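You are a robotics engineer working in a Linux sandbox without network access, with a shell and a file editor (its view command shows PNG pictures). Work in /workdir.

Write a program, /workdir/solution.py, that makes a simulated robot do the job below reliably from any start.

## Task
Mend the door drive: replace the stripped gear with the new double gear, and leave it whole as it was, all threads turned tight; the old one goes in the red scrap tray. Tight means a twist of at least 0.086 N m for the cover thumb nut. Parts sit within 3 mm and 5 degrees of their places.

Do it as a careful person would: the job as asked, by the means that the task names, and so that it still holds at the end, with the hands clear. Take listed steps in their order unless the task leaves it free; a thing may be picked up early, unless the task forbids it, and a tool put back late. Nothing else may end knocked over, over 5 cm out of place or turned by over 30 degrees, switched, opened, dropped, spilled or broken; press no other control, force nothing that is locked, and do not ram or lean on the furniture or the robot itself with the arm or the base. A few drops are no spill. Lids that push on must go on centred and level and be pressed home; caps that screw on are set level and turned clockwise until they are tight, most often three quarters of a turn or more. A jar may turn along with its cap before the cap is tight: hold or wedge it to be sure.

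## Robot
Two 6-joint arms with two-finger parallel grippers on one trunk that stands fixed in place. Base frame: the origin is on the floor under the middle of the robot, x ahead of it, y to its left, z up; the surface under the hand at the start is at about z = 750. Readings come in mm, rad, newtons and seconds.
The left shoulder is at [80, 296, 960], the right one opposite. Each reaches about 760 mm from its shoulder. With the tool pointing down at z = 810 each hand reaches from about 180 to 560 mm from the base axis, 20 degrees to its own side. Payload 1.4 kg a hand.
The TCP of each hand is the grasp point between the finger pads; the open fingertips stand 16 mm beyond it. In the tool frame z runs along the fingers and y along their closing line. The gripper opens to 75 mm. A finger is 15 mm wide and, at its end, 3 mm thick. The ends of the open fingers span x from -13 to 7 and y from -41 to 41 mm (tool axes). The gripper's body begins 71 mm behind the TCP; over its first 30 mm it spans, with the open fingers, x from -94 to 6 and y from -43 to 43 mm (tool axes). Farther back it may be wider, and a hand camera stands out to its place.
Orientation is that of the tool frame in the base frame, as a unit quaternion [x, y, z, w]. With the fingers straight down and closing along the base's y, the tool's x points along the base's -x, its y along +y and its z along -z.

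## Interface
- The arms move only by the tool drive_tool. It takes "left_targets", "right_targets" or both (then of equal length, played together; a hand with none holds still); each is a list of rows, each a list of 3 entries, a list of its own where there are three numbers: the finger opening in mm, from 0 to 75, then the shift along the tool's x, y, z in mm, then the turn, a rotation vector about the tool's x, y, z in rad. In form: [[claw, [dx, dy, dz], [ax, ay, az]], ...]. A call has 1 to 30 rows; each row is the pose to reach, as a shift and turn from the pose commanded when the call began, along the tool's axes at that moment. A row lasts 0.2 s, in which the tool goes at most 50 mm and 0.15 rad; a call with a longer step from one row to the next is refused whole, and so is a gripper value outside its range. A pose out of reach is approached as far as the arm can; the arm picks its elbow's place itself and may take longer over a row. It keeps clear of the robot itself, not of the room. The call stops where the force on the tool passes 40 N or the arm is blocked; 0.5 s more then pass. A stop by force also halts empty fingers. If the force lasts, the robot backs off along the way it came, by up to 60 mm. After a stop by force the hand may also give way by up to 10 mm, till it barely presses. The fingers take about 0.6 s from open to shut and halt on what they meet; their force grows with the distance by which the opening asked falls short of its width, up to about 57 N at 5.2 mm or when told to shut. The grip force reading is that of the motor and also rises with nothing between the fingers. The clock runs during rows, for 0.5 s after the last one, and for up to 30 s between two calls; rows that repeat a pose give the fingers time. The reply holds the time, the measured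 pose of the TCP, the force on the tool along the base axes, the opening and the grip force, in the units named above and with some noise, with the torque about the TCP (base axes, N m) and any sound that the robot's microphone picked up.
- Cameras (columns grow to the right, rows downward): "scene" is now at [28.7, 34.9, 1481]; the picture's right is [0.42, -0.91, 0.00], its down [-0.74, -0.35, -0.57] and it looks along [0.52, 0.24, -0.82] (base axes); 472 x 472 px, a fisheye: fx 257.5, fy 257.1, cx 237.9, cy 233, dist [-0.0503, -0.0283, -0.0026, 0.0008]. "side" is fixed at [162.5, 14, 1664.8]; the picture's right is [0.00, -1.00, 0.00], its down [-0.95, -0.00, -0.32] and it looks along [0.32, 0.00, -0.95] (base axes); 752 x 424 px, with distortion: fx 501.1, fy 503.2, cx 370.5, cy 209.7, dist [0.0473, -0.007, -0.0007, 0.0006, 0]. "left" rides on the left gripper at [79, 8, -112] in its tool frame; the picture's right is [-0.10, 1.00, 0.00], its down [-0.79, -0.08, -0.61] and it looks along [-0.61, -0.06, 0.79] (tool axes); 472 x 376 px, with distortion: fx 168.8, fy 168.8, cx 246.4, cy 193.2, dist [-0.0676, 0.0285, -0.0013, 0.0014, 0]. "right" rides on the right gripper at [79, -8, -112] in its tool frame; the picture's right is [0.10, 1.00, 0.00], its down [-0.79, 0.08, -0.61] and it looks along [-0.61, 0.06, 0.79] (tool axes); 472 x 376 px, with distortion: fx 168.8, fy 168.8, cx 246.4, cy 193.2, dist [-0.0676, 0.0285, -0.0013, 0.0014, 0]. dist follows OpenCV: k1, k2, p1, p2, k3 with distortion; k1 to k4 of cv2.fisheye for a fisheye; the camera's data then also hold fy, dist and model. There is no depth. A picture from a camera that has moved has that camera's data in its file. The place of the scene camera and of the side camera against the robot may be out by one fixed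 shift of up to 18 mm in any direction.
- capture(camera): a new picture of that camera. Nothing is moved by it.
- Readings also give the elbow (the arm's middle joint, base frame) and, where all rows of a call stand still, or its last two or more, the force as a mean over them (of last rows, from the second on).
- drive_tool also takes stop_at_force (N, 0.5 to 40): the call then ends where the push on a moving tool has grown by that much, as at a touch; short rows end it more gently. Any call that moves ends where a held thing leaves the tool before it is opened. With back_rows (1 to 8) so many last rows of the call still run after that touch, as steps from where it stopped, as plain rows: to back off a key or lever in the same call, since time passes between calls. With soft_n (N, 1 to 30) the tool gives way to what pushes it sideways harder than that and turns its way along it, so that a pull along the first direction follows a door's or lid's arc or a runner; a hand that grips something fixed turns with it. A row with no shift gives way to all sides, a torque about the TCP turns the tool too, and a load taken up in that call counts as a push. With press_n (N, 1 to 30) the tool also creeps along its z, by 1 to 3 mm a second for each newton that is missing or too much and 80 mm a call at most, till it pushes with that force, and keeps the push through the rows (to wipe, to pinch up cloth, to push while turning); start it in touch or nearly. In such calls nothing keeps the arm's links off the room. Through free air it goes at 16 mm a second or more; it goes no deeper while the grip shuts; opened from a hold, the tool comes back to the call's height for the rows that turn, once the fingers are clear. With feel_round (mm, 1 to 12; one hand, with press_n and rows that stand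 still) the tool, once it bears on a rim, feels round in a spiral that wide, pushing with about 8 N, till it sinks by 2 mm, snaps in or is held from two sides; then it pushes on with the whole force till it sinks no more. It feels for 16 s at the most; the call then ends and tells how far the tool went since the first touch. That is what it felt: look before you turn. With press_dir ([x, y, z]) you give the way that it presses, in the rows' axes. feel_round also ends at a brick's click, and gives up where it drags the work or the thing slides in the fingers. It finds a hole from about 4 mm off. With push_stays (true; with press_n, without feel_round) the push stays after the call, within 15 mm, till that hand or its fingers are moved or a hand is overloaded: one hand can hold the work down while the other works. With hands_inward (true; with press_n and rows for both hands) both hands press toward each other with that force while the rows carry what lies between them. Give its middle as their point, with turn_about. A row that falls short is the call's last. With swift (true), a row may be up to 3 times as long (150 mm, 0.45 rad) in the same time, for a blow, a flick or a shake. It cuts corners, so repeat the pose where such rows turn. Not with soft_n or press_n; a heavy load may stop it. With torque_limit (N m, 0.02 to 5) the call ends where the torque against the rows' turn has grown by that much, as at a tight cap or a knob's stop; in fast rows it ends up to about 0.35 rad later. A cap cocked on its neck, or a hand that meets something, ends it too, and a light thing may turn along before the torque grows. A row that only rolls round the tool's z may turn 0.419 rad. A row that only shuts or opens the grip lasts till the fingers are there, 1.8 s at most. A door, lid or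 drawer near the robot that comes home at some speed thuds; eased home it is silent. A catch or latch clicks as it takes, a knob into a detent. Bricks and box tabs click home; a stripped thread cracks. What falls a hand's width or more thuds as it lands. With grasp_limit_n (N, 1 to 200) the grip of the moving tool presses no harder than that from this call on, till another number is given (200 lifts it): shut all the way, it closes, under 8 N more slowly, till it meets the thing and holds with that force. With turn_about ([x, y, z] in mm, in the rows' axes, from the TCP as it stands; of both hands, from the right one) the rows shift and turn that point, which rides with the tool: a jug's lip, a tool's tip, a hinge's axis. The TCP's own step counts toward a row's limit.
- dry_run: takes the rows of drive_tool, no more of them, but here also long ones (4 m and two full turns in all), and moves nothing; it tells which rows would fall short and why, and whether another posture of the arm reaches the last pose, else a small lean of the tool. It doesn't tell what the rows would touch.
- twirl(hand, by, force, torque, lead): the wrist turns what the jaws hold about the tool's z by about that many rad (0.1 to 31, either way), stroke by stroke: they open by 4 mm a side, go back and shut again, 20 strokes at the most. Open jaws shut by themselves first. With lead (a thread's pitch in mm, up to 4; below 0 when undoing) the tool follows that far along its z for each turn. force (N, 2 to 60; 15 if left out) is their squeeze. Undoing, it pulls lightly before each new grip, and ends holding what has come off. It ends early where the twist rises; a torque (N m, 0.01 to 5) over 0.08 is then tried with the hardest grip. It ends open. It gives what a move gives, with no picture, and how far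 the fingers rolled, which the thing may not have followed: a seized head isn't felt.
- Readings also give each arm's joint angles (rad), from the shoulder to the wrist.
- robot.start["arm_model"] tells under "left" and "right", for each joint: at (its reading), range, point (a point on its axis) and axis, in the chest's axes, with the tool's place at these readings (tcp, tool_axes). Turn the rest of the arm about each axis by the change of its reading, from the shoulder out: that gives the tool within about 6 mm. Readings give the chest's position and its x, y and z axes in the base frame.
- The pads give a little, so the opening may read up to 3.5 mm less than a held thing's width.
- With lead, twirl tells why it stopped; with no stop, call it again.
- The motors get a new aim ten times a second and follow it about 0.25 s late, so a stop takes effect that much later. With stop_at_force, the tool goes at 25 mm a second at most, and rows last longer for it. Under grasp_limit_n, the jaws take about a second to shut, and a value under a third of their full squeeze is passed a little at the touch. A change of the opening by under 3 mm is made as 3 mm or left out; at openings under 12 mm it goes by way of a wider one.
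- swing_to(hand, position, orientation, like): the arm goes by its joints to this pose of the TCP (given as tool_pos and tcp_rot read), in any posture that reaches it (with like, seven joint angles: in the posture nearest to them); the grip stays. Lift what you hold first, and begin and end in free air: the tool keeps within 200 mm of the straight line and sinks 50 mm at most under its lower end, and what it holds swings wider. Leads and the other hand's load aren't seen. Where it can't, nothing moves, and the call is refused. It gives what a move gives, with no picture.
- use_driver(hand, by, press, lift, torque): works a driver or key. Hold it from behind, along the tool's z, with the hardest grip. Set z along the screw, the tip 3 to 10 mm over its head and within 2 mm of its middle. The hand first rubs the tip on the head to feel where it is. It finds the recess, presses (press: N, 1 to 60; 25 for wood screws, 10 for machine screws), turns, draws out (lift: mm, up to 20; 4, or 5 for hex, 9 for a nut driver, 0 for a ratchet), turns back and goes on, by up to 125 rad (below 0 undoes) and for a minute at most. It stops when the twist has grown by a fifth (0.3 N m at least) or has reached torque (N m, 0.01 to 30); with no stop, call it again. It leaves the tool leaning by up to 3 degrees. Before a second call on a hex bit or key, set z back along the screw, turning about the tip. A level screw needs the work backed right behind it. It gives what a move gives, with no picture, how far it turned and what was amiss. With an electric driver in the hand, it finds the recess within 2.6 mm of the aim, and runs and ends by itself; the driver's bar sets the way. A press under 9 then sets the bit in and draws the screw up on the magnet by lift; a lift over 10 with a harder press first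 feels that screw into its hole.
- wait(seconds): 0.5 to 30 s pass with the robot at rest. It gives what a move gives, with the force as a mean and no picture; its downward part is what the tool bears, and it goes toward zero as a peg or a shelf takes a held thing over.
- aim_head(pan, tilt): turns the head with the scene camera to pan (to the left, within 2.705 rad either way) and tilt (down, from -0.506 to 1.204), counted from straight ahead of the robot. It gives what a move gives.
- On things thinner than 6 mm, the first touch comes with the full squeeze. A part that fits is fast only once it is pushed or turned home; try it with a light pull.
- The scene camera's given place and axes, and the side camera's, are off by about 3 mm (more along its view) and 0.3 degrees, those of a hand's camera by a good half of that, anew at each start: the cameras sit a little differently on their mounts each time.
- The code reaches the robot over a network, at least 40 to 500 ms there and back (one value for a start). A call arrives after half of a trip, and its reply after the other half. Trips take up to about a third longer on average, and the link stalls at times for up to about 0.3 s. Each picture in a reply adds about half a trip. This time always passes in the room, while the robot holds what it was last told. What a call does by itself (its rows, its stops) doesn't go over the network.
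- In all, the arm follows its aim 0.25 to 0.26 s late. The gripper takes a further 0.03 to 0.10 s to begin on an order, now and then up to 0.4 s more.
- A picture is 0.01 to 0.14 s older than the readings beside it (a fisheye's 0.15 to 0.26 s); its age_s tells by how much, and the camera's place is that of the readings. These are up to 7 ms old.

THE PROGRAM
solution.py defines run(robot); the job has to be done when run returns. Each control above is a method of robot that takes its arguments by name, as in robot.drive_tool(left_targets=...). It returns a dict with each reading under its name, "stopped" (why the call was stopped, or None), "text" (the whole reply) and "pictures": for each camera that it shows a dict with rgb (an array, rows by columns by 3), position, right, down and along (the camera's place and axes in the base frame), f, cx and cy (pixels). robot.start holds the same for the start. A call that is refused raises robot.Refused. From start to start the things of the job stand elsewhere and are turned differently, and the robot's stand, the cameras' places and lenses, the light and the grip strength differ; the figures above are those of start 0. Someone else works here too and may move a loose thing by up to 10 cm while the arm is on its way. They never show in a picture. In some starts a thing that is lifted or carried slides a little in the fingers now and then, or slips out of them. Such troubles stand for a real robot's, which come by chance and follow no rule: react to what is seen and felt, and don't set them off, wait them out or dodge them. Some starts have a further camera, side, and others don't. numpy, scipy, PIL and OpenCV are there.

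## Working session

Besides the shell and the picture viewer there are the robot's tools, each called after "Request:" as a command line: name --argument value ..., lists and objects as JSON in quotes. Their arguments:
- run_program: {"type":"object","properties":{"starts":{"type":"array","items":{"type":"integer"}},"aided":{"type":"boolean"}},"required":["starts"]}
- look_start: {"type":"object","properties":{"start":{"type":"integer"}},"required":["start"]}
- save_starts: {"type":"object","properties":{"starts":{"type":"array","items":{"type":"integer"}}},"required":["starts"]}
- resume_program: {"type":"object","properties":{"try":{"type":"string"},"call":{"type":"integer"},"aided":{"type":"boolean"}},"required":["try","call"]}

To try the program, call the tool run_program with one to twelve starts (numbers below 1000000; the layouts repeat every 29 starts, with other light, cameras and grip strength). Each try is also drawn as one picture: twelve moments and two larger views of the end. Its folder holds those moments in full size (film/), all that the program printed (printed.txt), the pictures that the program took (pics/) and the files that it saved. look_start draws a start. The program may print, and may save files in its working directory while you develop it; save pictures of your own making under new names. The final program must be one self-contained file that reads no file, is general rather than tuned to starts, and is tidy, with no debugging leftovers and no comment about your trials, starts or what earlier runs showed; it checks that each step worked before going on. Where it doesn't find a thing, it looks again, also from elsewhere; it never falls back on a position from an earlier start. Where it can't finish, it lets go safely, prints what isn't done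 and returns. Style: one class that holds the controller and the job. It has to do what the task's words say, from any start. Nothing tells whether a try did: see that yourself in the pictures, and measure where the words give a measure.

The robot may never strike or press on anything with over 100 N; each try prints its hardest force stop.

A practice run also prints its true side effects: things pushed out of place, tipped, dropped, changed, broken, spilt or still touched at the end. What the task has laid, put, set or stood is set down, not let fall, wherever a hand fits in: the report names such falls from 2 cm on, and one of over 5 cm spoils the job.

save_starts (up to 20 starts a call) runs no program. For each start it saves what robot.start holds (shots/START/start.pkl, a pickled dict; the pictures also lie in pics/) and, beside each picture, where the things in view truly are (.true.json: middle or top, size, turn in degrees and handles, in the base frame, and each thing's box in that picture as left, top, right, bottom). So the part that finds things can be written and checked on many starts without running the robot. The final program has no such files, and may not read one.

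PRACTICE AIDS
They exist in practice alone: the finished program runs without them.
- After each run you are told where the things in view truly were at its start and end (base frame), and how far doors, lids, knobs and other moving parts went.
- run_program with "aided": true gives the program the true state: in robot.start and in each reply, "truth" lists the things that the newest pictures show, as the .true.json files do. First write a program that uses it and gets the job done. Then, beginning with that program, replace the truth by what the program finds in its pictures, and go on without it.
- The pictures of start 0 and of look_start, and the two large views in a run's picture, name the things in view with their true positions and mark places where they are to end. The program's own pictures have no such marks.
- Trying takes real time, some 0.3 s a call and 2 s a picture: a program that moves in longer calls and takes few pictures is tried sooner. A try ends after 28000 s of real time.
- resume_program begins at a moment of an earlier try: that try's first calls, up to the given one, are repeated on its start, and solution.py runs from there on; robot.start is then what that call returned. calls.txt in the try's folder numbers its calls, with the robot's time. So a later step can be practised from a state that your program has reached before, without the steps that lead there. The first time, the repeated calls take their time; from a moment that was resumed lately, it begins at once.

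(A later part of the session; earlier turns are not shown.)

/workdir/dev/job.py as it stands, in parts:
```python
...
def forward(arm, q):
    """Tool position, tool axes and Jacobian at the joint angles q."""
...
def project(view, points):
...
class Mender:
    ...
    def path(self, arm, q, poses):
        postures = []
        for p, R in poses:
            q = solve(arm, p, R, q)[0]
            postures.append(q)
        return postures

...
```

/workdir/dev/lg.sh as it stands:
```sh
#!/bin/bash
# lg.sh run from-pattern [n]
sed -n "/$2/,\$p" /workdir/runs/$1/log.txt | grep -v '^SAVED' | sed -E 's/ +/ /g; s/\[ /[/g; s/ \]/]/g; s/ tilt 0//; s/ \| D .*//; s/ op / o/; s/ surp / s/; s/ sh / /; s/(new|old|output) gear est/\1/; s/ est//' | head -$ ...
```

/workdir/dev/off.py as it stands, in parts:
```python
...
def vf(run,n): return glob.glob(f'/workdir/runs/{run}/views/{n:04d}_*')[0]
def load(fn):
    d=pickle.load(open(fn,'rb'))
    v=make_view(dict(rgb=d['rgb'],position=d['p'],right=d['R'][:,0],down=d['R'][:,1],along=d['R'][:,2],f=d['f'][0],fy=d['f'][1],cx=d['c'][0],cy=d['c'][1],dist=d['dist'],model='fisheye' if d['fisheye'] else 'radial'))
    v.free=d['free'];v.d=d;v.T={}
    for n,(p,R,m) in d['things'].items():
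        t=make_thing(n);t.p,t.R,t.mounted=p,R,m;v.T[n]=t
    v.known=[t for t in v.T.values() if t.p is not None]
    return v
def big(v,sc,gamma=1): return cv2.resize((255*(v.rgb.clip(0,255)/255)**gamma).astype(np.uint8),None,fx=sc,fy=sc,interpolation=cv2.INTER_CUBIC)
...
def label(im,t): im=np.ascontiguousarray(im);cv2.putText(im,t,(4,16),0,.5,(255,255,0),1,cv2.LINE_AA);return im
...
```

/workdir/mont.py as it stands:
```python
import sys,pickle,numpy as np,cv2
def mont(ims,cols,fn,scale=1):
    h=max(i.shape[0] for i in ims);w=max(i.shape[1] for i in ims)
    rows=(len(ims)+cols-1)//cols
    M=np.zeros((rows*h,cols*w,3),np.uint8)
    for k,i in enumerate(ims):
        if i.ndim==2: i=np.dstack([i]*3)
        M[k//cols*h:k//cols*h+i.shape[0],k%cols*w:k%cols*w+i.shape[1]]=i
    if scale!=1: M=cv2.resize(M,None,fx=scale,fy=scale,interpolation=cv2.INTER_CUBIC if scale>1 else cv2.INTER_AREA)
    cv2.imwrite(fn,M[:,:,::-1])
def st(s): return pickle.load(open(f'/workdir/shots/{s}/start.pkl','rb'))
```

```bash
cd /workdir/dev; cat > n1.py <<'E'
from off import *
import os
for run in sorted(glob.glob('/workdir/runs/014_*')):
    M=pickle.load(open(run+'/moves.pkl','rb'));S=pickle.load(open(run+'/state_1.pkl','rb'));arm=S['left']
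    out=[]
    for i,m in enumerate(M):
        n,h,f1,f2,q0,a0,aims,q,F,T,ff,op=m
        if f2=='move' and i and (M[i-1][3]=='turn_nut' or (M[i-2][3]=='turn_nut' and M[i-1][3]=='move')):
            z0,z1=forward(arm,q0)[0][2],forward(arm,q)[0][2];za0,za1=forward(arm,a0)[0][2],forward(arm,aims[-1])[0][2]
            out.append('%s%.1f(a%.0f>%.0f F%.0f>%.0f)'%('' if M[i-1][3]=='turn_nut' else '+',z1-z0,za0-z0,za1-z1,M[i-1][8][2],F[2]))
    print(os.path.basename(run),' '.join(out[-7:]))
E
python n1.py; grep -h -A3 "size" ../shots/0/pics/*scene*.true.json 2>/dev/null | head -5; python - <<'E'
import json,glob
for f in glob.glob('/workdir/shots/0/pics/*.true.json')[:4]:
    d=json.load(open(f));print(f)
    for t in (d if isinstance(d,list) else d.get('things',d)): print('  ',t)
    break
E
```

```text
014_start0 0.6(a-4>14 F1>-6) 0.7(a-4>14 F-1>-5) 0.8(a-4>14 F1>-7) 1.0(a-4>14 F-1>-5) 1.1(a-4>14 F-0>-6) 6.7(a-4>8 F0>-0) +6.7(a8>10 F-0>-2)
014_start1 1.2(a-3>13 F0>-6) 0.9(a-3>13 F-0>-6) 1.0(a-3>13 F0>-8) 1.0(a-4>13 F0>-6) 0.7(a-4>13 F0>-7) 4.8(a-4>9 F-0>-2) +6.0(a9>10 F-2>-2)
014_start10 1.9(a-4>13 F-1>-5) 1.3(a-5>13 F-1>-4) 1.7(a-4>13 F-0>-5) 1.3(a-4>13 F1>-6) 1.5(a-4>13 F1>-6) 7.2(a-4>8 F0>-1) +6.1(a8>11 F-1>-2)
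014_start13 1.0(a-5>10 F2>-6) 0.8(a-5>9 F-0>-3) 1.1(a-5>11 F-0>-5) 1.3(a-5>8 F-0>-6) 1.4(a-5>10 F-0>-4) 7.9(a-6>1 F-1>-2) +7.6(a1>-4 F-2>0)
014_start16 0.7(a-5>5 F1>-4) 0.8(a-5>7 F0>-5) 1.0(a-5>7 F0>-5) 0.7(a-5>5 F0>-4) 0.5(a-5>6 F-1>-5) 4.8(a-5>5 F-2>-1) +6.4(a5>7 F-1>-2)
014_start18 0.5(a-4>15 F-0>-6) 0.5(a-4>15 F1>-7) 0.5(a-4>15 F-0>-5) 3.7(a-4>11 F-0>-3) +3.7(a11>13 F-3>-2) 6.5(a-4>9 F0>-2) +7.9(a9>9 F-2>-1)
014_start22 1.3(a-5>14 F-1>-5) 1.4(a-5>14 F-1>-6) 1.2(a-5>14 F1>-5) 1.2(a-5>14 F0>-4) 1.2(a-5>14 F1>-4) 3.0(a-5>12 F-0>-3) +6.4(a12>11 F-3>-2)
014_start26 0.5(a-4>1 F-0>-2) 0.5(a-4>1 F0>-2) 0.7(a-4>10 F-0>-3) 0.4(a-4>10 F1>-2) 0.8(a-5>10 F1>-4) 3.7(a-4>-2 F1>1) +4.0(a-2>9 F1>-2)
014_start28 0.8(a-5>14 F1>-4) 1.1(a-5>14 F-0>-7) 0.9(a-5>14 F0>-5) 0.7(a-5>14 F-0>-7) 0.7(a-5>14 F1>-7) 7.1(a-5>8 F0>-1) +7.8(a8>9 F-1>-2)
014_start3 1.5(a-5>14 F-1>-5) 1.1(a-5>14 F1>-6) 1.5(a-5>14 F-0>-8) 1.7(a-5>14 F-1>-6) 1.5(a-5>14 F0>-5) 5.5(a-5>10 F-1>-1) +7.1(a10>10 F-1>-3)
014_start5 0.7(a-5>12 F0>-5) 1.3(a-6>12 F0>-4) 1.5(a-5>13 F-0>-5) 0.7(a-6>9 F1>-4) 0.8(a-6>8 F-1>-3) 6.9(a-6>4 F-0>-1) +10.1(a4>-7 F-1>0)
014_start9 0.7(a-4>14 F1>-7) 1.1(a-4>14 F1>-5) 1.2(a-4>14 F-0>-5) 0.8(a-4>14 F1>-7) 0.7(a-4>14 F0>-5) 3.5(a-4>11 F-0>-3) +10.1(a11>7 F-3>-2)
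{"time_s": 0.0, "things": [{"name": "double gear", "centre": [339.0, 255.0, 770.0], "size": [39.0, 39.0, 25.0], "yaw": -95.0, "tilt": 0, "foot_top_z": [758.0, 783.0], "box": [209, 262, 223, 275]}, {"name": "drive cover", "centre": [442.0, 74.0, 808.0], "size": [136.0, 54.0, 34.0], "yaw": -45.0, "tilt": 0, "foot_top_z": [791.0, 825.0], "box": [259, 240, 306, 273]}, {"name": "cover thumb nut", "centre": [442.0, 74.0, 831.0], "size": [18.0, 17.0, 13.0], "yaw": -45.0, "tilt": 0, "foot_top_z": [825.0, 838.0]}, {"name": "red scrap tray", "top": [610.0, -48.0, 762.0], "size": [88.0, 78.0], "yaw": -45.0}, {"name": "drive board", "centre": [421.0, 53.0, 754.0], "size": [600.0, 256.0, 8.0], "yaw": -45.0, "tilt": 0, "foot_top_z": [750.0, 758.0], "box": [183, 222, 376, 331]}, {"name": "door drive", "centre": [442.0, 74.0, 796.0], "size": [172.0, 84.0, 76.0], "yaw": -45.0, "tilt": 0, "foot_top_z": [758.0, 834.0], "box": [252, 258, 305, 283]}, {"name": "drive leaflet", "centre": [615.0, 219.0, 886.0], "size": [420.0, 193.0, 265.0], "yaw": -45.0, "tilt": 0, "foot_top_z": [753.0, 1018.0], "box": [188, 133, 320, 250]}, {"name": "polish tin lid", "centre": [350.0, 499.0, 766.0], "size": [64.0, 64.0, 8.0], "yaw": -45.0, "tilt": 0, "foot_top_z": [762.0, 770.0], "box": [147, 230, 164, 247]}, {"name": "polish tin", "centre": [350.0, 499.0, 759.0], "size": [60.0, 60.0, 18.0], "yaw": -45.0, "tilt": 0, "foot_top_z": [750.0, 768.0]}, {"name": "tester switch", "centre": [221.0, 510.0, 777.0], "handles": [[221.0, 510.0, 778.0]], "moves": "slides", "axis": [0.71, -0.7, 0.0], "now": 0.0, "shut_open": [0.0, 12.0]}, {"name": "lamp tester", "centre": [222.0, 534.0, 764.0], "size": [92.0, 73.0, 28.0], "yaw": -45.0, "tilt": 0, "foot_top_z": [750.0, 777.0], "box": [122, 248, 143, 274]}, {"name": "battery lid",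 "centre": [200.0, 545.0, 773.0], "handles": [[178.0, 522.0, 773.0]], "moves": "turns", "axis": [-0.71, 0.7, 0.0], "pivot": [241.0, 552.0, 773.0], "now": -0.0, "shut_open": [0.0, 115.0]}, {"name": "scrap tray", "centre": [610.0, -48.0, 767.0], "size": [96.0, 86.0, 18.0], "yaw": -45.0, "tilt": 0, "foot_top_z": [758.0, 776.0], "box": [313, 225, 340, 241]}]}
/workdir/shots/0/pics/000_side.true.json
   {'name': 'double gear', 'centre': [339.0, 255.0, 770.0], 'size': [39.0, 39.0, 25.0], 'yaw': -95.0, 'tilt': 0, 'foot_top_z': [758.0, 783.0], 'box': [224, 269, 248, 293]}
   {'name': 'drive cover', 'centre': [442.0, 74.0, 808.0], 'size': [136.0, 54.0, 34.0], 'yaw': -45.0, 'tilt': 0, 'foot_top_z': [791.0, 825.0], 'box': [298, 180, 368, 257]}
   {'name': 'cover thumb nut', 'centre': [442.0, 74.0, 831.0], 'size': [18.0, 17.0, 13.0], 'yaw': -45.0, 'tilt': 0, 'foot_top_z': [825.0, 838.0], 'box': [331, 207, 341, 219]}
   {'name': 'red scrap tray', 'top': [610.0, -48.0, 762.0], 'size': [88.0, 78.0], 'yaw': -45.0}
   {'name': 'drive board', 'centre': [421.0, 53.0, 754.0], 'size': [600.0, 256.0, 8.0], 'yaw': -45.0, 'tilt': 0, 'foot_top_z': [750.0, 758.0], 'box': [177, 93, 508, 386]}
   {'name': 'door drive', 'centre': [442.0, 74.0, 796.0], 'size': [172.0, 84.0, 76.0], 'yaw': -45.0, 'tilt': 0, 'foot_top_z': [758.0, 834.0], 'box': [289, 180, 376, 273]}
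   {'name': 'drive leaflet', 'centre': [615.0, 219.0, 886.0], 'size': [420.0, 193.0, 265.0], 'yaw': -45.0, 'tilt': 0, 'foot_top_z': [753.0, 1018.0], 'box': [93, -9, 377, 248]}
   {'name': 'polish tin lid', 'centre': [350.0, 499.0, 766.0], 'size': [64.0, 64.0, 8.0], 'yaw': -45.0, 'tilt': 0, 'foot_top_z': [762.0, 770.0], 'box': [93, 260, 118, 293]}
   {'name': 'polish tin', 'centre': [350.0, 499.0, 759.0], 'size': [60.0, 60.0, 18.0], 'yaw': -45.0, 'tilt': 0, 'foot_top_z': [750.0, 768.0], 'box': [102, 263, 120, 292]}
   {'name': 'tester switch', 'centre': [221.0, 510.0, 777.0], 'handles': [[221.0, 510.0, 778.0]], 'moves': 'slides', 'axis': [0.71, -0.7, 0.0], 'now': 0.0, 'shut_open': [0.0, 12.0], 'box': [70, 347, 78, 354]}
   {'name': 'lamp tester', 'centre': [222.0, 534.0, 764.0], 'size': [92.0, 73.0, 28.0], 'yaw': -45.0, 'tilt': 0, 'foot_top_z': [750.0, 777.0], 'box': [54, 319, 104, 386]}
   {'name': 'battery lid', 'centre': [200.0, 545.0, 773.0], 'handles': [[178.0, 522.0, 773.0]], 'moves': 'turns', 'axis': [-0.71, 0.7, 0.0], 'pivot': [241.0, 552.0, 773.0], 'now': -0.0, 'shut_open': [0.0, 115.0], 'box': [56, 355, 73, 383]}
   {'name': 'scrap tray', 'centre': [610.0, -48.0, 767.0], 'size': [96.0, 86.0, 18.0], 'yaw': -45.0, 'tilt': 0, 'foot_top_z': [758.0, 776.0], 'box': [371, 112, 434, 171]}
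```

```bash
cd /workdir; dev/lg.sh 014_start1 '== take off the cover' 140 185
```

```text
===== take off the cover
101 236s close_in G [-2.2 25.4 97.7] h -0.01 s[-0. -2.4 0.9] 0.90 0.95 o75.0 | cover [0.3 28.1 33.] -0.1 true [-0.7 30.4 33.] 0
103 240s close_in G [-1.6 27.5 62.] h -0.00 s[-0.3 -1.9 0.8] 0.98 0.98 o75.0 | cover [0.3 28.2 33.] -0.1 true [-0.7 30.4 33.] 0
105 241s close_in G [-1.6 29.6 50.5] h -0.00 s[-0.1 0.8 -0.1] 0.97 0.95 o75.0 | cover [0.3 28.3 33.] -0.1 true [-0.7 30.4 33.] 0
107 244s grasp G [-2.8 28.1 48.6] h -0.01 s[0.3 -0.4 0.1] 0.98 0.98 o53.9 | cover [0.3 28.5 33.] -0.0 true [-0.7 30.4 33.] 0
109 249s draw_off G [-5.2 25.4 100.] h 0.00 s[-0.3 -1.5 -0.3] 1.00 1.00 o53.9 | cover [-2.3 26. 84.4] 0.1 true [-3.5 29. 84.] 0 tilt 1
 spot True tray [204.5 64.6 -0.] 0.2 true [205.1 62.2 0.] 0
 spot True new [-234.8 118.6 0.] -0.0 true [-227. 118.1 -0.5] -40
112 253s set_down G [2.9 -76.3 31.2] h -0.01 s[-0.2 2.5 -4.5] 0.76 0.65 o53.9 | cover [5.9 -75.6 15.6] -0.5 true [5.7 -72.1 20.] 0 tilt 1
114 255s set_down G [3.4 -76.9 21.1] h 0.00 s[1.1 2.9 -0.4] 0.75 0.65 o53.9 | cover [6.3 -76.2 5.5] 0.2 true [5.7 -73.5 11.] 1 tilt 1
116 257s set_down G [4.6 -78. 10.] h 0.01 s[0.3 0.3 -0.4] 0.77 0.69 o53.9 | cover [7.4 -77.3 -5.6] 0.5 true [6.4 -74.2 0.] 1
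119 261s lay_aside G [4.2 -78.9 38.5] h 0.01 s[-0. -0.8 -2.2] 0.94 0.87 o74.7 | cover [7.4 -77.3 0.] 0.5 true [6.4 -74.2 0.] 1
 spot False cover [7.4 -77.3 0.] 0.5 true [6.4 -74.2 0.] 1
 spot True cover [2.6 -73. -0.] 1.1 true [6.4 -74.2 0.] 1
123 271s overlook G [2.6 -73.4 133.8] h -0.00 s[-0.3 -0.4 -0.1] 0.84 0.71 o74.7 | cover [2.6 -73. -0.] 1.1 true [6.4 -74.2 0.] 1
 spot True cover [4.4 -75.7 -0.] 1.0 true [6.4 -74.2 0.] 1
 nut [-145.7 18.4 -0.5] -107 0 | cover [6.4 -74.2 0.] 1 0 | output gear [-0.7 30.4 43.] 0 0 | old gear [-25.5 29.7 35.5] 0 0 | new gear [-227. 118.1 -0.5] -40 0 | drive [-0.7 30.4 0.] 0
===== take out the output gear
125 274s close_in G [1. 27.8 93.9] h -0.00 s[-0. -1.8 -0.1] 0.96 0.98 o32.5 | output [0.3 28.9 43.] 0.1 true [-0.7 30.4 43.] 0
127 277s close_in G [0.1 29.3 67.7] h 0.00 s[0.4 0.5 0.7] 0.97 0.97 o32.5 | output [0.3 28.9 43.] 0.0 true [-0.7 30.4 43.] 0
129 278s close_in G [-0.1 29.5 57.] h 0.00 s[-0.1 0.3 -0.] 0.99 0.99 o32.5 | output [0.3 28.9 43.] 0.1 true [-0.7 30.4 43.] 1 tilt 3
131 280s grasp G [0.5 27.9 58.2] h 0.00 s[-0.1 -0.2 0.] 1.00 1.00 o12.7 | output [0.3 28.8 43.] 0.0 true [-0.7 30.4 43.] -1 tilt 1
133 284s draw_off G [0.3 26.1 102.2] h -0.00 s[0. -0.7 -0.5] 0.99 0.99 o12.4 | output [0. 27.1 87.1] -0.0 true [-1.4 29.7 87.] -1
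 spot True tray [203.6 64.7 -0.] -0.1 true [205.1 62.2 0.] 0
 spot True new [-235. 118.5 0.] -0.0 true [-227. 118.1 -0.5] -40
136 289s set_down G [-144.6 73.6 38.5] h 0.00 s[0.3 -5.7 2.6] 0.87 0.84 o12.4 | output [-145. 75.1 23.4] 0.1 true [-142.8 75. 22.] -1 tilt 2
138 291s set_down G [-149. 79.6 20.8] h -0.00 s[-3.1 0.7 -0.9] 0.86 0.78 o12.4 | output [-149.4 80.4 5.6] -0.0 true [-144.2 80.6 4.] -1 tilt 1
140 293s set_down G [-147. 79.9 16.2] h 0.01 s[0.7 1.1 0.3] 0.84 0.69 o12.4 | output [-147.4 80.8 1.] 0.7 true [-143.5 81.3 0.] 0
143 297s lay_aside G [-146.3 77.3 50.1] h 0.01 s[1.9 -1.7 0.1] 0.91 0.93 o31.6 | output [-147.4 80.8 0.] 0.7 true [-143.5 84.1 0.] -1
 spot True output [-144.6 82. 0.] 0.7 true [-143.5 84.1 0.] -1
 nut [-145.7 18.4 -0.5] -107 0 | cover [6.4 -74.2 0.] 1 0 | output gear [-143.5 84.1 0.] -1 0 | old gear [-25.5 29.7 35.5] 0 0 | new gear [-227. 118.1 -0.5] -40 0 | drive [-0.7 30.4 0.]
===== take out the stripped gear
145 300s close_in G [-26. 26.8 96.6] h -0.00 s[-0.1 -0.6 0.6] 0.97 1.00 o31.6 | old [-24.7 28.7 36.] -0.0 true [-25.5 29.7 35.5] 0
147 302s close_in G [-25.4 27.4 64.8] h -0.00 s[0.4 -0.3 -0.2] 0.96 0.95 o31.6 | old [-24.7 28.7 36.] 0.0 true [-25.5 29.7 35.5] 0
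149 304s close_in G [-26.3 28.5 53.9] h 0.00 s[-0.1 0.2 -0.] 0.96 0.96 o31.6 | old [-24.7 28.7 36.] 0.0 true [-25.5 29.7 35.5] 0
151 306s grasp G [-26.5 28.3 53.2] h 0.00 s[-0.4 0.2 -0.1] 0.96 0.94 o11.5 | old [-24.7 28.7 36.] 0.0 true [-26.2 30.4 36.5] 0
153 310s draw_off G [-27.3 26.4 90.5] h -0.00 s[0. -0.4 -0.3] 1.00 1.00 o11.5 | old [-25.7 26.9 73.3] -0.1 true [-26.9 29.7 73.5] 0
 spot True tray [204.3 64.4 -0.] 0.3 true [205.1 62.2 0.] 0
 spot True new [-234.8 118.9 0.] -0.0 true [-227. 118.1 -0.5] -40
156 314s set_down G [-137.3 -73. 43.6] h -0.04 s[-12.7 -3.9 5.5] 0.81 0.92 o11.5 | old [-134.8 -72.2 26.5] -2.6 true [-125.9 -70.7 25.5] 0 tilt 2
158 317s set_down G [-115.3 -67.9 20.3] h 0.03 s[7.5 -1.1 -4.9] 0.66 0.62 o11.5 | old [-113.9 -67. 3.1] 1.5 true [-113.8 -65.8 7.5] 2 tilt 2
160 319s set_down G [-130. -72.1 17.9] h -0.01 s[-7.4 -4.7 3.4] 0.59 0.62 o11.5 | old [-128. -71.5 0.8] -0.5 true [-120.2 -65.1 0.5] 1
163 323s lay_aside G [-124.9 -70. 47.5] h 0.00 s[6.2 1.8 -3.5] 0.78 0.82 o32.5 | old [-128. -71.5 0.] -0.5 true [-121.6 -65.1 -0.5] 1
 spot True old [-125.8 -66.7 0.] -0.5 true [-121.6 -65.1 -0.5] 1
 nut [-145.7 18.4 -0.5] -107 0 | cover [6.4 -74.2 0.] 1 0 | output gear [-143.5 84.1 0.] -1 0 | old gear [-121.6 -65.1 -0.5] 1 0 | new gear [-227. 118.1 -0.5] -40 0 | drive [-0.7 30.4 0
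===== fit the new gear
165 327s close_in G [-232.2 113.2 40.7] h 0.01 s[4.6 -3.1 -3.5] 0.70 1.00 o32.5 | new [-235.5 118.6 0.] -0.0 true [-227. 118.1 -0.5] -40
 spot True new [-227.4 115.8 0.] 0.0 true [-227. 118.1 -0.5] -40
167 329s close_in G [-229.5 114. 28.7] h 0.01 s[0.6 0.7 0.2] 0.73 1.00 o32.5 | new [-227.4 115.8 0.] 0.0 true [-227. 118.1 -0.5] -40
 spot True new [-228.2 116.4 0.] -0.0 true [-227. 118.1 -0.5] -40
169 330s close_in G [-229.7 112.9 18.4] h 0.00 s[0.6 -0.7 0.5] 0.70 1.00 o32.5 | new [-228.2 116.4 0.] -0.0 true [-227. 118.1 -0.5] -40
 spot True new [-227.6 116.8 0.] -0.0 true [-227. 118.1 -0.5] -40
171 332s close_in G [-226.5 116.7 19.4] h 0.00 s[0.4 -0.9 0.2] 0.73 1.00 o32.5 | new [-227.6 116.8 0.] -0.0 true [-227. 118.1 -0.5] -40
 spot True new [-227.4 117. 0.] -0.0 true [-227. 118.1 -0.5] -40
173 334s grasp G [-225.2 117. 14.4] h -0.00 s[1.3 0.4 -5.1] 0.62 1.00 o11.5 | new [-227.4 117. 0.] -0.0 true [-227. 116.7 0.5] -40
 spot True new [-229.4 115.7 0.] -0.2 true [-227. 116.7 0.5] -40
175 340s thread_on G [-20.9 25.9 99.2] h 0.01 s[-0. -3.4 1.2] 0.98 0.96 o11.5 | new [-25.1 25. 84.7] 0.4 true [-21.9 31.8 78.5] -40 tilt 1
177 342s thread_on G [-21.7 28.4 83.5] h 0.01 s[-0.1 0.1 -0.1] 0.99 0.99 o11.5 | new [-26. 27.3 69.] 0.4 true [-21.9 33.2 62.5] -39 tilt 2
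179 344s thread_on G [-21.7 31. 82.5] h 0.01 s[-0.3 2.6 0.5] 0.97 0.97 o11.5 | new [-25.8 29.8 68.] 0.7 true [-22.6 35.4 61.5] -39 tilt 2
181 346s thread_on G [-21.5 31.1 82.4] h 0.01 s[0. 0.2 -0.1] 0.97 0.97 o11.5 | new [-25.6 29.9 67.9] 0.7 true [-21.9 34.6 61.5] -39 tilt 2
183 348s thread_on G [-21.7 30.5 82.4] h 0.01 s[-0.4 0. 0.3] 0.98 0.98 o11.5 | new [-25.8 29.4 67.9] 0.7 true [-21.9 34.6 61.5] -39 tilt 2
185 350s thread_on G [-21.8 29.8 82.2] h 0.01 s[0. -0.1 -0.5] 0.99 0.99 o11.5 | new [-25.9 28.7 67.8] 0.6 true [-22.6 33.9 61.5] -39 tilt 2
187 352s thread_on G [-21.7 29.7 82.2] h 0.01 s[-0. 0.1 0.] 0.99 1.00 o11.5 | new [-25.9 28.6 67.7] 0.6 true [-21.9 33.2 61.5] -39 tilt 2
189 354s thread_on G [-21.6 29.8 82.] h 0.01 s[-0. 0.2 -0.1] 0.98 0.98 o11.5 | new [-25.8 28.7 67.6] 0.6 true [-21.9 33.2 61.5] -39 tilt 2
191 356s thread_on G [-21.6 29.3 81.9] h 0.01 s[0.1 0. 0.2] 0.98 0.98 o11.5 | new [-25.8 28.2 67.5] 0.5 true [-21.9 33.2 61.5] -39 tilt 2
193 358s thread_on G [-21.3 27.6 81.8] h 0.01 s[-0.1 -0. -0.1] 0.99 1.00 o11.5 | new [-25.6 26.5 67.4] 0.5 true [-21.9 31.8 61.5] -39 tilt 3
195 360s thread_on G [-21.2 27.7 81.6] h 0.01 s[-0. 0.2 -0.2] 0.98 0.98 o11.5 | new [-25.5 26.5 67.2] 0.6 true [-21.2 31.1 61.5] -39 tilt 3
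197 362s thread_on G [-21.3 27.7 81.7] h 0.01 s[0. -0.2 0.3] 0.99 1.00 o11.5 | new [-25.6 26.6 67.3] 0.6 true [-21.9 31.8 61.5] -39 tilt 3
199 364s thread_on G [-21.3 28. 81.6] h 0.01 s[-0.1 -0.3 0.] 0.99 0.99 o11.5 | new [-25.6 26.8 67.2] 0.6 true [-21.9 31.8 61.5] -39 tilt 3
201 366s thread_on G [-21.4 29. 81.6] h 0.01 s[0.1 0.2 0.] 0.99 1.00 o11.5 | new [-25.7 27.8 67.2] 0.7 true [-21.2 32.5 61.5] -39 tilt 4
203 368s thread_on G [-21.4 29.8 81.5] h 0.02 s[-0.5 0.1 -0.1] 0.99 0.99 o11.5 | new [-25.8 28.5 67.1] 0.9 true [-21.9 33.2 61.5] -39 tilt 4
205 370s thread_on G [-21.3 30. 81.4] h 0.02 s[0. 0.2 0.1] 0.96 0.94 o11.5 | new [-25.7 28.7 67.1] 0.9 true [-21.9 33.2 61.5] -39 tilt 4
 spot True tray [204.7 64.4 -0.] 0.6 true [205.1 62.2 0.] 0
208 376s set_down G [-218.8 80.9 34.6] h -0.00 s[-0.2 -0.6 -0.3] 0.55 1.00 o11.5 | new [-223.2 79.9 20.2] -0.2 true [-219.2 80.6 16.5] -40 tilt 3
210 378s set_down G [-218.2 81.8 21.6] h -0.00 s[0.8 -0.8 -0.1] 0.62 1.00 o11.5 | new [-222.5 80.7 7.2] -0.0 true [-218.5 81.3 4.5] -40 tilt 3
212 380s set_down G [-219.7 80.5 18.2] h 0.00 s[0.1 -0.7 1.5] 0.59 1.00 o11.5 | new [-224. 79.5 3.8] 0.0 true [-220.6 80.6 -0.5] -39
214 382s set_down G [-219.9 80.1 19.1] h 0.00 s[0.3 -0.2 1.5] 0.58 1.00 o11.5 | new [-224.2 79. 4.7] 0.1 true [-220.6 80.6 -0.5] -39
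216 384s set_down G [-219.7 80.3 18.8] h 0.00 s[1.5 0.7 1.3] 0.56 1.00 o11.5 | new [-224.2 79.1 4.5] 0.2 true [-220.6 80.6 -0.5] -39
219 389s lay_aside G [-219.3 79.3 54.] h 0.00 s[-0.5 0.2 -1.] 0.67 0.91 o32.5 | new [-224.2 79.1 0.] 0.2 true [-222.7 78.5 -0.5] -39
 spot True new [-120.6 -65.5 0.] 0.2 true [-222.7 78.5 -0.5] -39
221 393s close_in G [-120. -64.1 45.4] h 0.01 s[1.7 1.5 0.2] 0.78 0.78 o32.5 | new [-120.6 -65.5 0.] 0.2 true [-222.7 78.5 -0.5] -39
 spot True new [-123.4 -64. 0.] 0.2 true [-222.7 78.5 -0.5] -39
223 395s close_in G [-125.6 -65.4 29.5] h -0.01 s[-1.1 -0.2 -0.2] 0.72 0.76 o32.5 | new [-123.4 -64. 0.] 0.2 true [-222.7 78.5 -0.5] -39
 spot False new [-123.4 -64. 0.] 0.2 true [-222.7 78.5 -0.5] -39
226 398s close_in G [-125.8 -64.1 44.7] h -0.01 s[-0.1 0.3 0.] 0.78 0.81 o32.5 | new [-123.4 -64. 0.] 0.2 true [-222.7 78.5 -0.5] -39
 spot False new [-123.4 -64. 0.] 0.2 true [-222.7 78.5 -0.5] -39
 spot True new [-231.2 81.4 0.] 0.2 true [-222.7 78.5 -0.5] -39
230 406s overlook G [-234.2 80.7 124.7] h 0.01 s[-2.3 0.7 -8.5] 0.73 0.94 o32.5 | new [-231.2 81.4 0.] 0.2 true [-222.7 78.5 -0.5] -39
 spot True new [-225.5 80.6 0.] 0.2 true [-222.7 78.5 -0.5] -39
232 409s close_in G [-227.8 77.9 45.3] h -0.01 s[-0.5 -0.1 -0.1] 0.64 0.94 o32.5 | new [-225.5 80.6 0.] 0.2 true [-222.7 78.5 -0.5] -39
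 spot False new [-225.5 80.6 0.] 0.2 true [-222.7 78.5 -0.5] -39
 spot True new [-231.6 81.4 0.] 0.2 true [-222.7 78.5 -0.5] -39
236 416s overlook G [-234. 81. 133.] h 0.00 s[-0.3 0.2 -0.7] 0.74 0.96 o32.5 | new [-231.6 81.4 0.] 0.2 true [-222.7 78.5 -0.5] -39
 spot True new [-225.5 80.2 0.] 0.2 true [-222.7 78.5 -0.5] -39
238 418s close_in G [-228.1 79.8 46.2] h -0.01 s[-0. -0.7 -0.1] 0.62 0.87 o32.5 | new [-225.5 80.2 0.] 0.2 true [-222.7 78.5 -0.5] -39
 spot False new [-225.5 80.2 0.] 0.2 true [-222.7 78.5 -0.5] -39
 spot True new [-231.4 81.3 0.] 0.2 true [-222.7 78.5 -0.5] -39
242 425s overlook G [-233.1 81.5 132.9] h 0.00 s[-0.3 0.3 -0.5] 0.74 0.98 o32.5 | new [-231.4 81.3 0.] 0.2 true [-222.7 78.5 -0.5] -39
 spot True new [-225.4 80.8 0.] 0.2 true [-222.7 78.5 -0.5] -39
244 428s close_in G [-227.7 80.2 44.3] h -0.01 s[0.3 0.2 -1.1] 0.63 0.93 o32.5 | new [-225.4 80.8 0.] 0.2 true [-222.7 78.5 -0.5] -39
 spot True new [-224.7 79.6 0.] 0.2 true [-222.7 78.5 -0.5] -39
246 430s close_in G [-228.2 78.6 28.2] h -0.01 s[-0.7 0.6 -0.7] 0.60 0.81 o32.5 | new [-224.7 79.6 0.] 0.2 true [-222.7 78.5 -0.5] -39
 spot True new [-225.2 79.7 0.] 0.2 true [-222.7 78.5 -0.5] -39
248 432s close_in G [-227.5 77.2 19.3] h -0.01 s[0.2 -0.8 0.5] 0.58 1.00 o32.5 | new [-225.2 79.7 0.] 0.2 true [-222.7 78.5 -0.5] -39
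 spot True new [-225.4 78.9 0.] 0.2 true [-222.7 78.5 -0.5] -39
250 434s grasp G [-228.1 74.8 21.4] h -0.01 s[-0.5 -1.4 2.4] 0.54 1.00 o10.5 | new [-225.4 78.9 0.] 0.2 true [-222.7 75.7 0.5] -38
 spot True new [-224.2 76.2 0.] -0.4 true [-222.7 75.7 0.5] -38
252 440s thread_on G [-26.9 27.6 105.6] h -0.02 s[0.9 -0.7 0.2] 0.98 0.96 o10.5 | new [-23. 28.7 84.2] -1.0 true [-22.6 29.7 84.5] -39 tilt 1
254 442s thread_on G [-29. 27.4 89.4] h -0.01 s[-0. 0.4 -0.3] 0.99 1.00 o10.5 | new [-25.3 28.5 67.9] -0.6 true [-25.5 29.7 68.5] -38 tilt 1
256 444s thread_on G [-26.4 28.7 83.1] h -0.01 s[-0.4 2. 0.3] 1.00 1.00 o10.5 | new [-22.4 29.9 61.7] -0.4 true [-22.6 31.1 61.5] -38 tilt 1
258 446s thread_on G [-30.4 27.7 77.3] h -0.01 s[-0. 0.2 -0.3] 1.00 1.00 o10.5 | new [-26.4 28.9 55.9] -0.4 true [-26.2 30.4 56.5] -38 tilt 1
260 447s work_home G [-30.2 27.7 67.1] h -0.01 s[-0.3 -0. -0.1] 0.97 0.97 o10.5 | new [-23.9 28.5 45.7] -0.7 true [-26.2 30.4 45.5] -38 tilt 1
262 450s work_home G [-30.4 27.9 57.5] h -0.02 s[0.3 -0.7 0.1] 0.99 0.99 o10.5 | new [-24. 28.7 36.] -0.9 true [-26.2 30.4 36.5] -39 tilt 1
 nut [-145.7 18.4 -0.5] -107 0 | cover [6.4 -74.2 0.] 1 0 | output gear [-143.5 84.1 0.] -1 0 | old gear [-120.9 -65.8 -0.5] 1 0 | new gear [-26.2 30.4 35.5] -39 0 | drive [-0.7 30.4 0.
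===== fit the output gear
266 457s close_in G [-143.3 80.7 42.9] h -0.00 s[0.6 -0.8 0.7] 0.91 0.91 o31.6 | output [-144.6 82. 0.] 0.7 true [-143.5 84.1 0.] -1
 spot True output [-143.9 81.6 0.] 0.7 true [-143.5 84.1 0.] -1
268 459s close_in G [-147.2 81.6 23.2] h -0.00 s[-1.1 -0.2 -0.3] 0.89 0.83 o31.6 | output [-143.9 81.6 0.] 0.7 true [-143.5 84.1 0.] -1
 spot True output [-145.6 82. 0.] 0.7 true [-143.5 84.1 0.] -1
270 461s close_in G [-148. 81.6 15.9] h 0.00 s[0.3 0.7 -0.2] 0.87 0.76 o31.6 | output [-145.6 82. 0.] 0.7 true [-143.5 84.1 0.] -1
 spot True output [-145.3 82.2 0.] 0.7 true [-143.5 84.1 0.] -1
272 462s close_in G [-147.7 81.6 15.8] h 0.00 s[0.1 0.2 -0.1] 0.85 0.72 o31.6 | output [-145.3 82.2 0.] 0.7 true [-143.5 84.1 0.] -1
 spot True output [-145. 82.5 0.] 0.7 true [-143.5 84.1 0.] -1
275 465s grasp G [-147.8 82.8 16.] h -0.01 s[-0.6 -0.5 0.3] 0.88 0.71 o12.4 | output [-145. 82.5 0.] 0.7 true [-142.8 83.4 0.] 0
 spot True output [-145.7 82.7 0.] -0.3 true [-142.8 83.4 0.] 0
277 469s thread_on G [-2. 26.3 113.7] h -0.00 s[0.9 -1.8 1.] 0.97 0.96 o12.4 | output [-0.1 26.3 97.7] -0.1 true [-2.1 30.4 98.] 0 tilt 1
279 471s thread_on G [-3. 27.5 98.8] h 0.00 s[-0.2 -1.2 -0.2] 0.98 0.98 o12.4 | output [-1.1 27.4 82.8] 0.0 true [-2.8 31.1 83.] 0 tilt 1
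281 473s thread_on G [-2.1 32.2 91.5] h 0.01 s[-0.6 2.7 0.6] 0.98 0.97 o12.4 | output [0.1 32.1 75.5] 0.6 true [-1.4 35.4 76.] 1 tilt 1
283 475s thread_on G [-2.4 28.8 91.4] h 0.00 s[0.2 0.4 -0.] 0.97 0.96 o12.4 | output [-0.3 28.6 75.3] 0.2 true [-2.1 31.8 76.] 0 tilt 1
285 477s thread_on G [0.2 29. 91.4] h 0.00 s[0. -0.3 -0.2] 0.97 0.96 o12.4 | output [2.4 28.8 75.4] 0.2 true [0. 32.5 76.] 0 tilt 1
287 479s thread_on G [-0. 28.7 91.4] h 0.00 s[-0.1 -0.2 0.] 0.98 0.98 o12.4 | output [2.2 28.5 75.4] 0.2 true [0. 32.5 76.] 0 tilt 1
289 481s thread_on G [-1.3 28.1 91.3] h 0.00 s[-0.1 0.1 0.] 0.96 0.94 o12.4 | output [0.8 27.9 75.3] 0.1 true [-0.7 31.8 76.] 0 tilt 1
291 483s thread_on G [-1.7 26.8 88.9] h 0.00 s[0.3 -0.2 -0.2] 0.99 0.98 o12.4 | output [0.6 26.6 72.8] 0.1 true [-0.7 30.4 74.] 0 tilt 2
293 486s work_home G [-1.4 27.2 69.3] h 0.00 s[-0.4 0.8 0.2] 0.99 1.00 o12.4 | output [1.2 28.6 53.3] 0.0 true [-0.7 30.4 54.] 0 tilt 2
295 488s work_home G [-1.3 27.3 58.1] h 0.00 s[0.2 0.6 -0.2] 0.99 0.98 o12.4 | output [1.2 28.7 42.1] 0.0 true [-0.7 30.4 43.] 0 tilt 2
 nut [-145.7 18.4 -0.5] -107 0 | cover [6.4 -74.2 0.] 1 0 | output gear [0. 29.7 43.] -1 0 | old gear [-120.9 -65.8 -0.5] 1 0 | new gear [-26.2 30.4 35.5] -39 0 | drive [-0.7 30.4 0.] 0
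===== fit the cover
299 496s close_in G [3.9 -73.3 56.] h 0.02 s[0.7 1.6 1.3] 0.78 0.59 o74.7 | cover [4.4 -75.7 -0.] 1.0 true [6.4 -74.2 0.] 1
 spot True cover [3.5 -75.7 -0.] 1.2 true [6.4 -74.2 0.] 1
301 499s close_in G [2. -76.6 27.7] h 0.03 s[0.4 -0.7 -1.8] 0.91 0.83 o74.7 | cover [3.5 -75.7 -0.] 1.2 true [6.4 -74.2 0.] 1
```

```bash
cd /workdir/dev; cat > t6.py <<'E'
from off import *
def crop(v,P,half=45,sc=5,gamma=.8):
    u=project(v,P).round().astype(int);im=big(v,sc,gamma);im=np.pad(im,((half*sc,)*2,(half*sc,)*2,(0,0)))
    return im[u[1]*sc:(u[1]+2*half)*sc,u[0]*sc:(u[0]+2*half)*sc].copy()
if __name__=='__main__':
    ims=[]
    for run,n,name in [('014_start1',165,'new gear'),('014_start1',171,'new gear'),('014_start1',173,'new gear'),('014_start1',256,'new gear'),('014_start1',266,'output gear'),('014_start1',272,'output gear'),('014_start1',275,'output gear'),('014_start1',283,'output gear')]:
        v=load(vf(run,n));ims.append(label(crop(v,v.T[name].p+[0,0,10],40,5),f'{run} {n}'))
    mont(ims,4,'/workdir/v/a.png')
E
python t6.py
```

```text
(no output)
```

View /workdir/v/a.png

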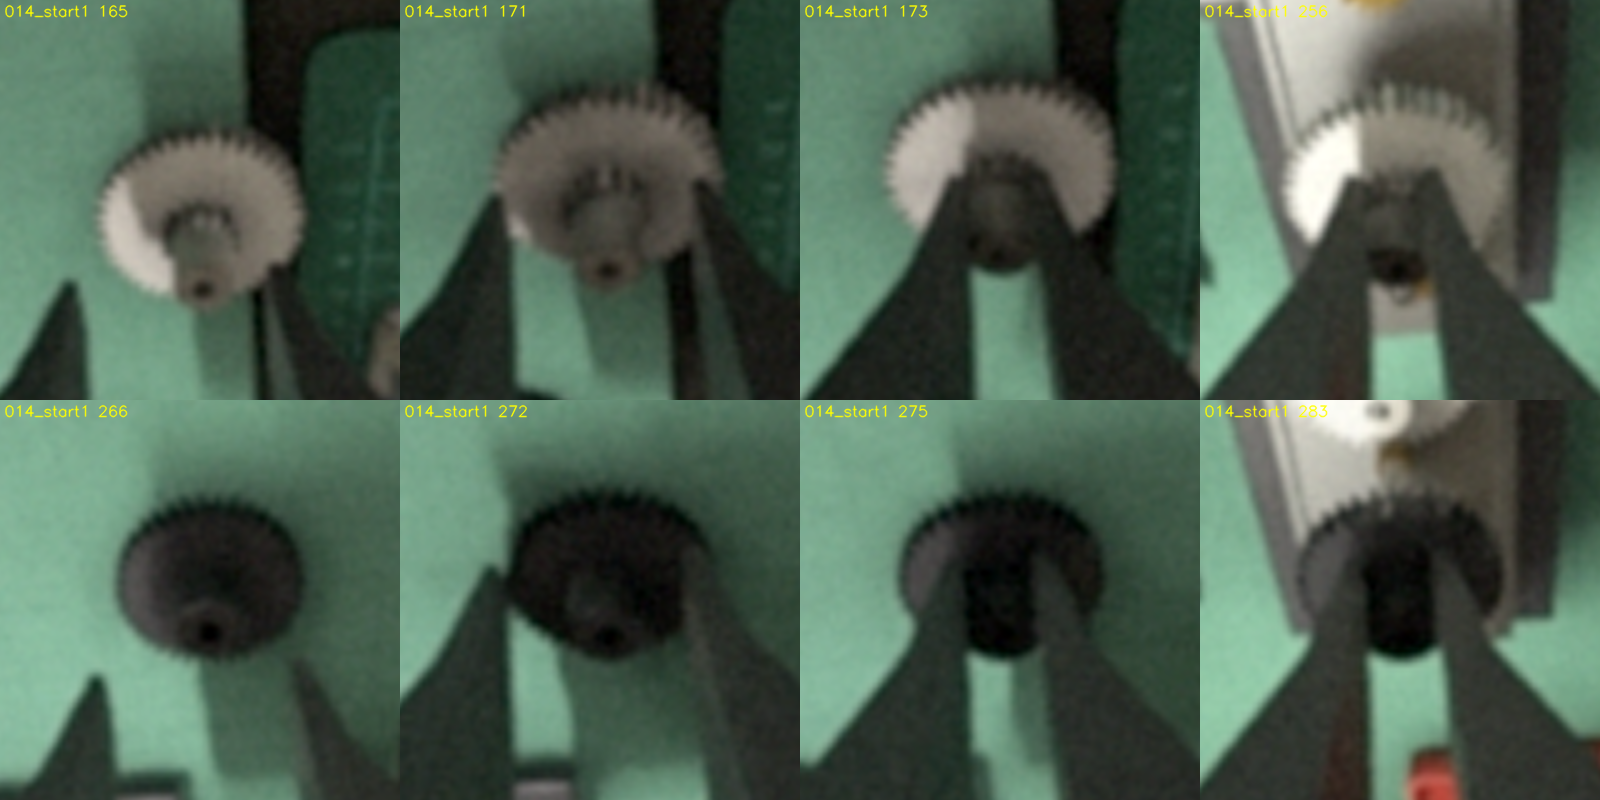

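```bash
cd /workdir/dev; cat > t7.py <<'E'
from t6 import *
import os,sys
def views(kind,name,runs='014_*'):
    for run in sorted(glob.glob('/workdir/runs/'+runs)):
        out=[]
        for fn in sorted(glob.glob(run+'/views/*_'+kind+'.pkl')):
            d=pickle.load(open(fn,'rb'))
            if d.get('held')==name: out.append(fn)
        if out: yield os.path.basename(run),out
if __name__=='__main__':
    ims=[]
    for name,kind in (('new gear','thread_on'),('output gear','thread_on'),('nut','draw_off'),('cover','draw_off')):
        L=list(views(kind,name))
        for run,fs in (L if len(L)<=6 else L[::2])[:6]:
            v=load(fs[min(len(fs)-1,2)]);ims.append(label(crop(v,v.T[name].p+[0,0,10 if name!='cover' else 30],33,4,.6),run[4:]+' '+name))
        while len(ims)%6: ims.append(ims[-1]*0)
    mont(ims,6,'/workdir/v/a.png')
E
python t7.py
```

```text
(no output)
```

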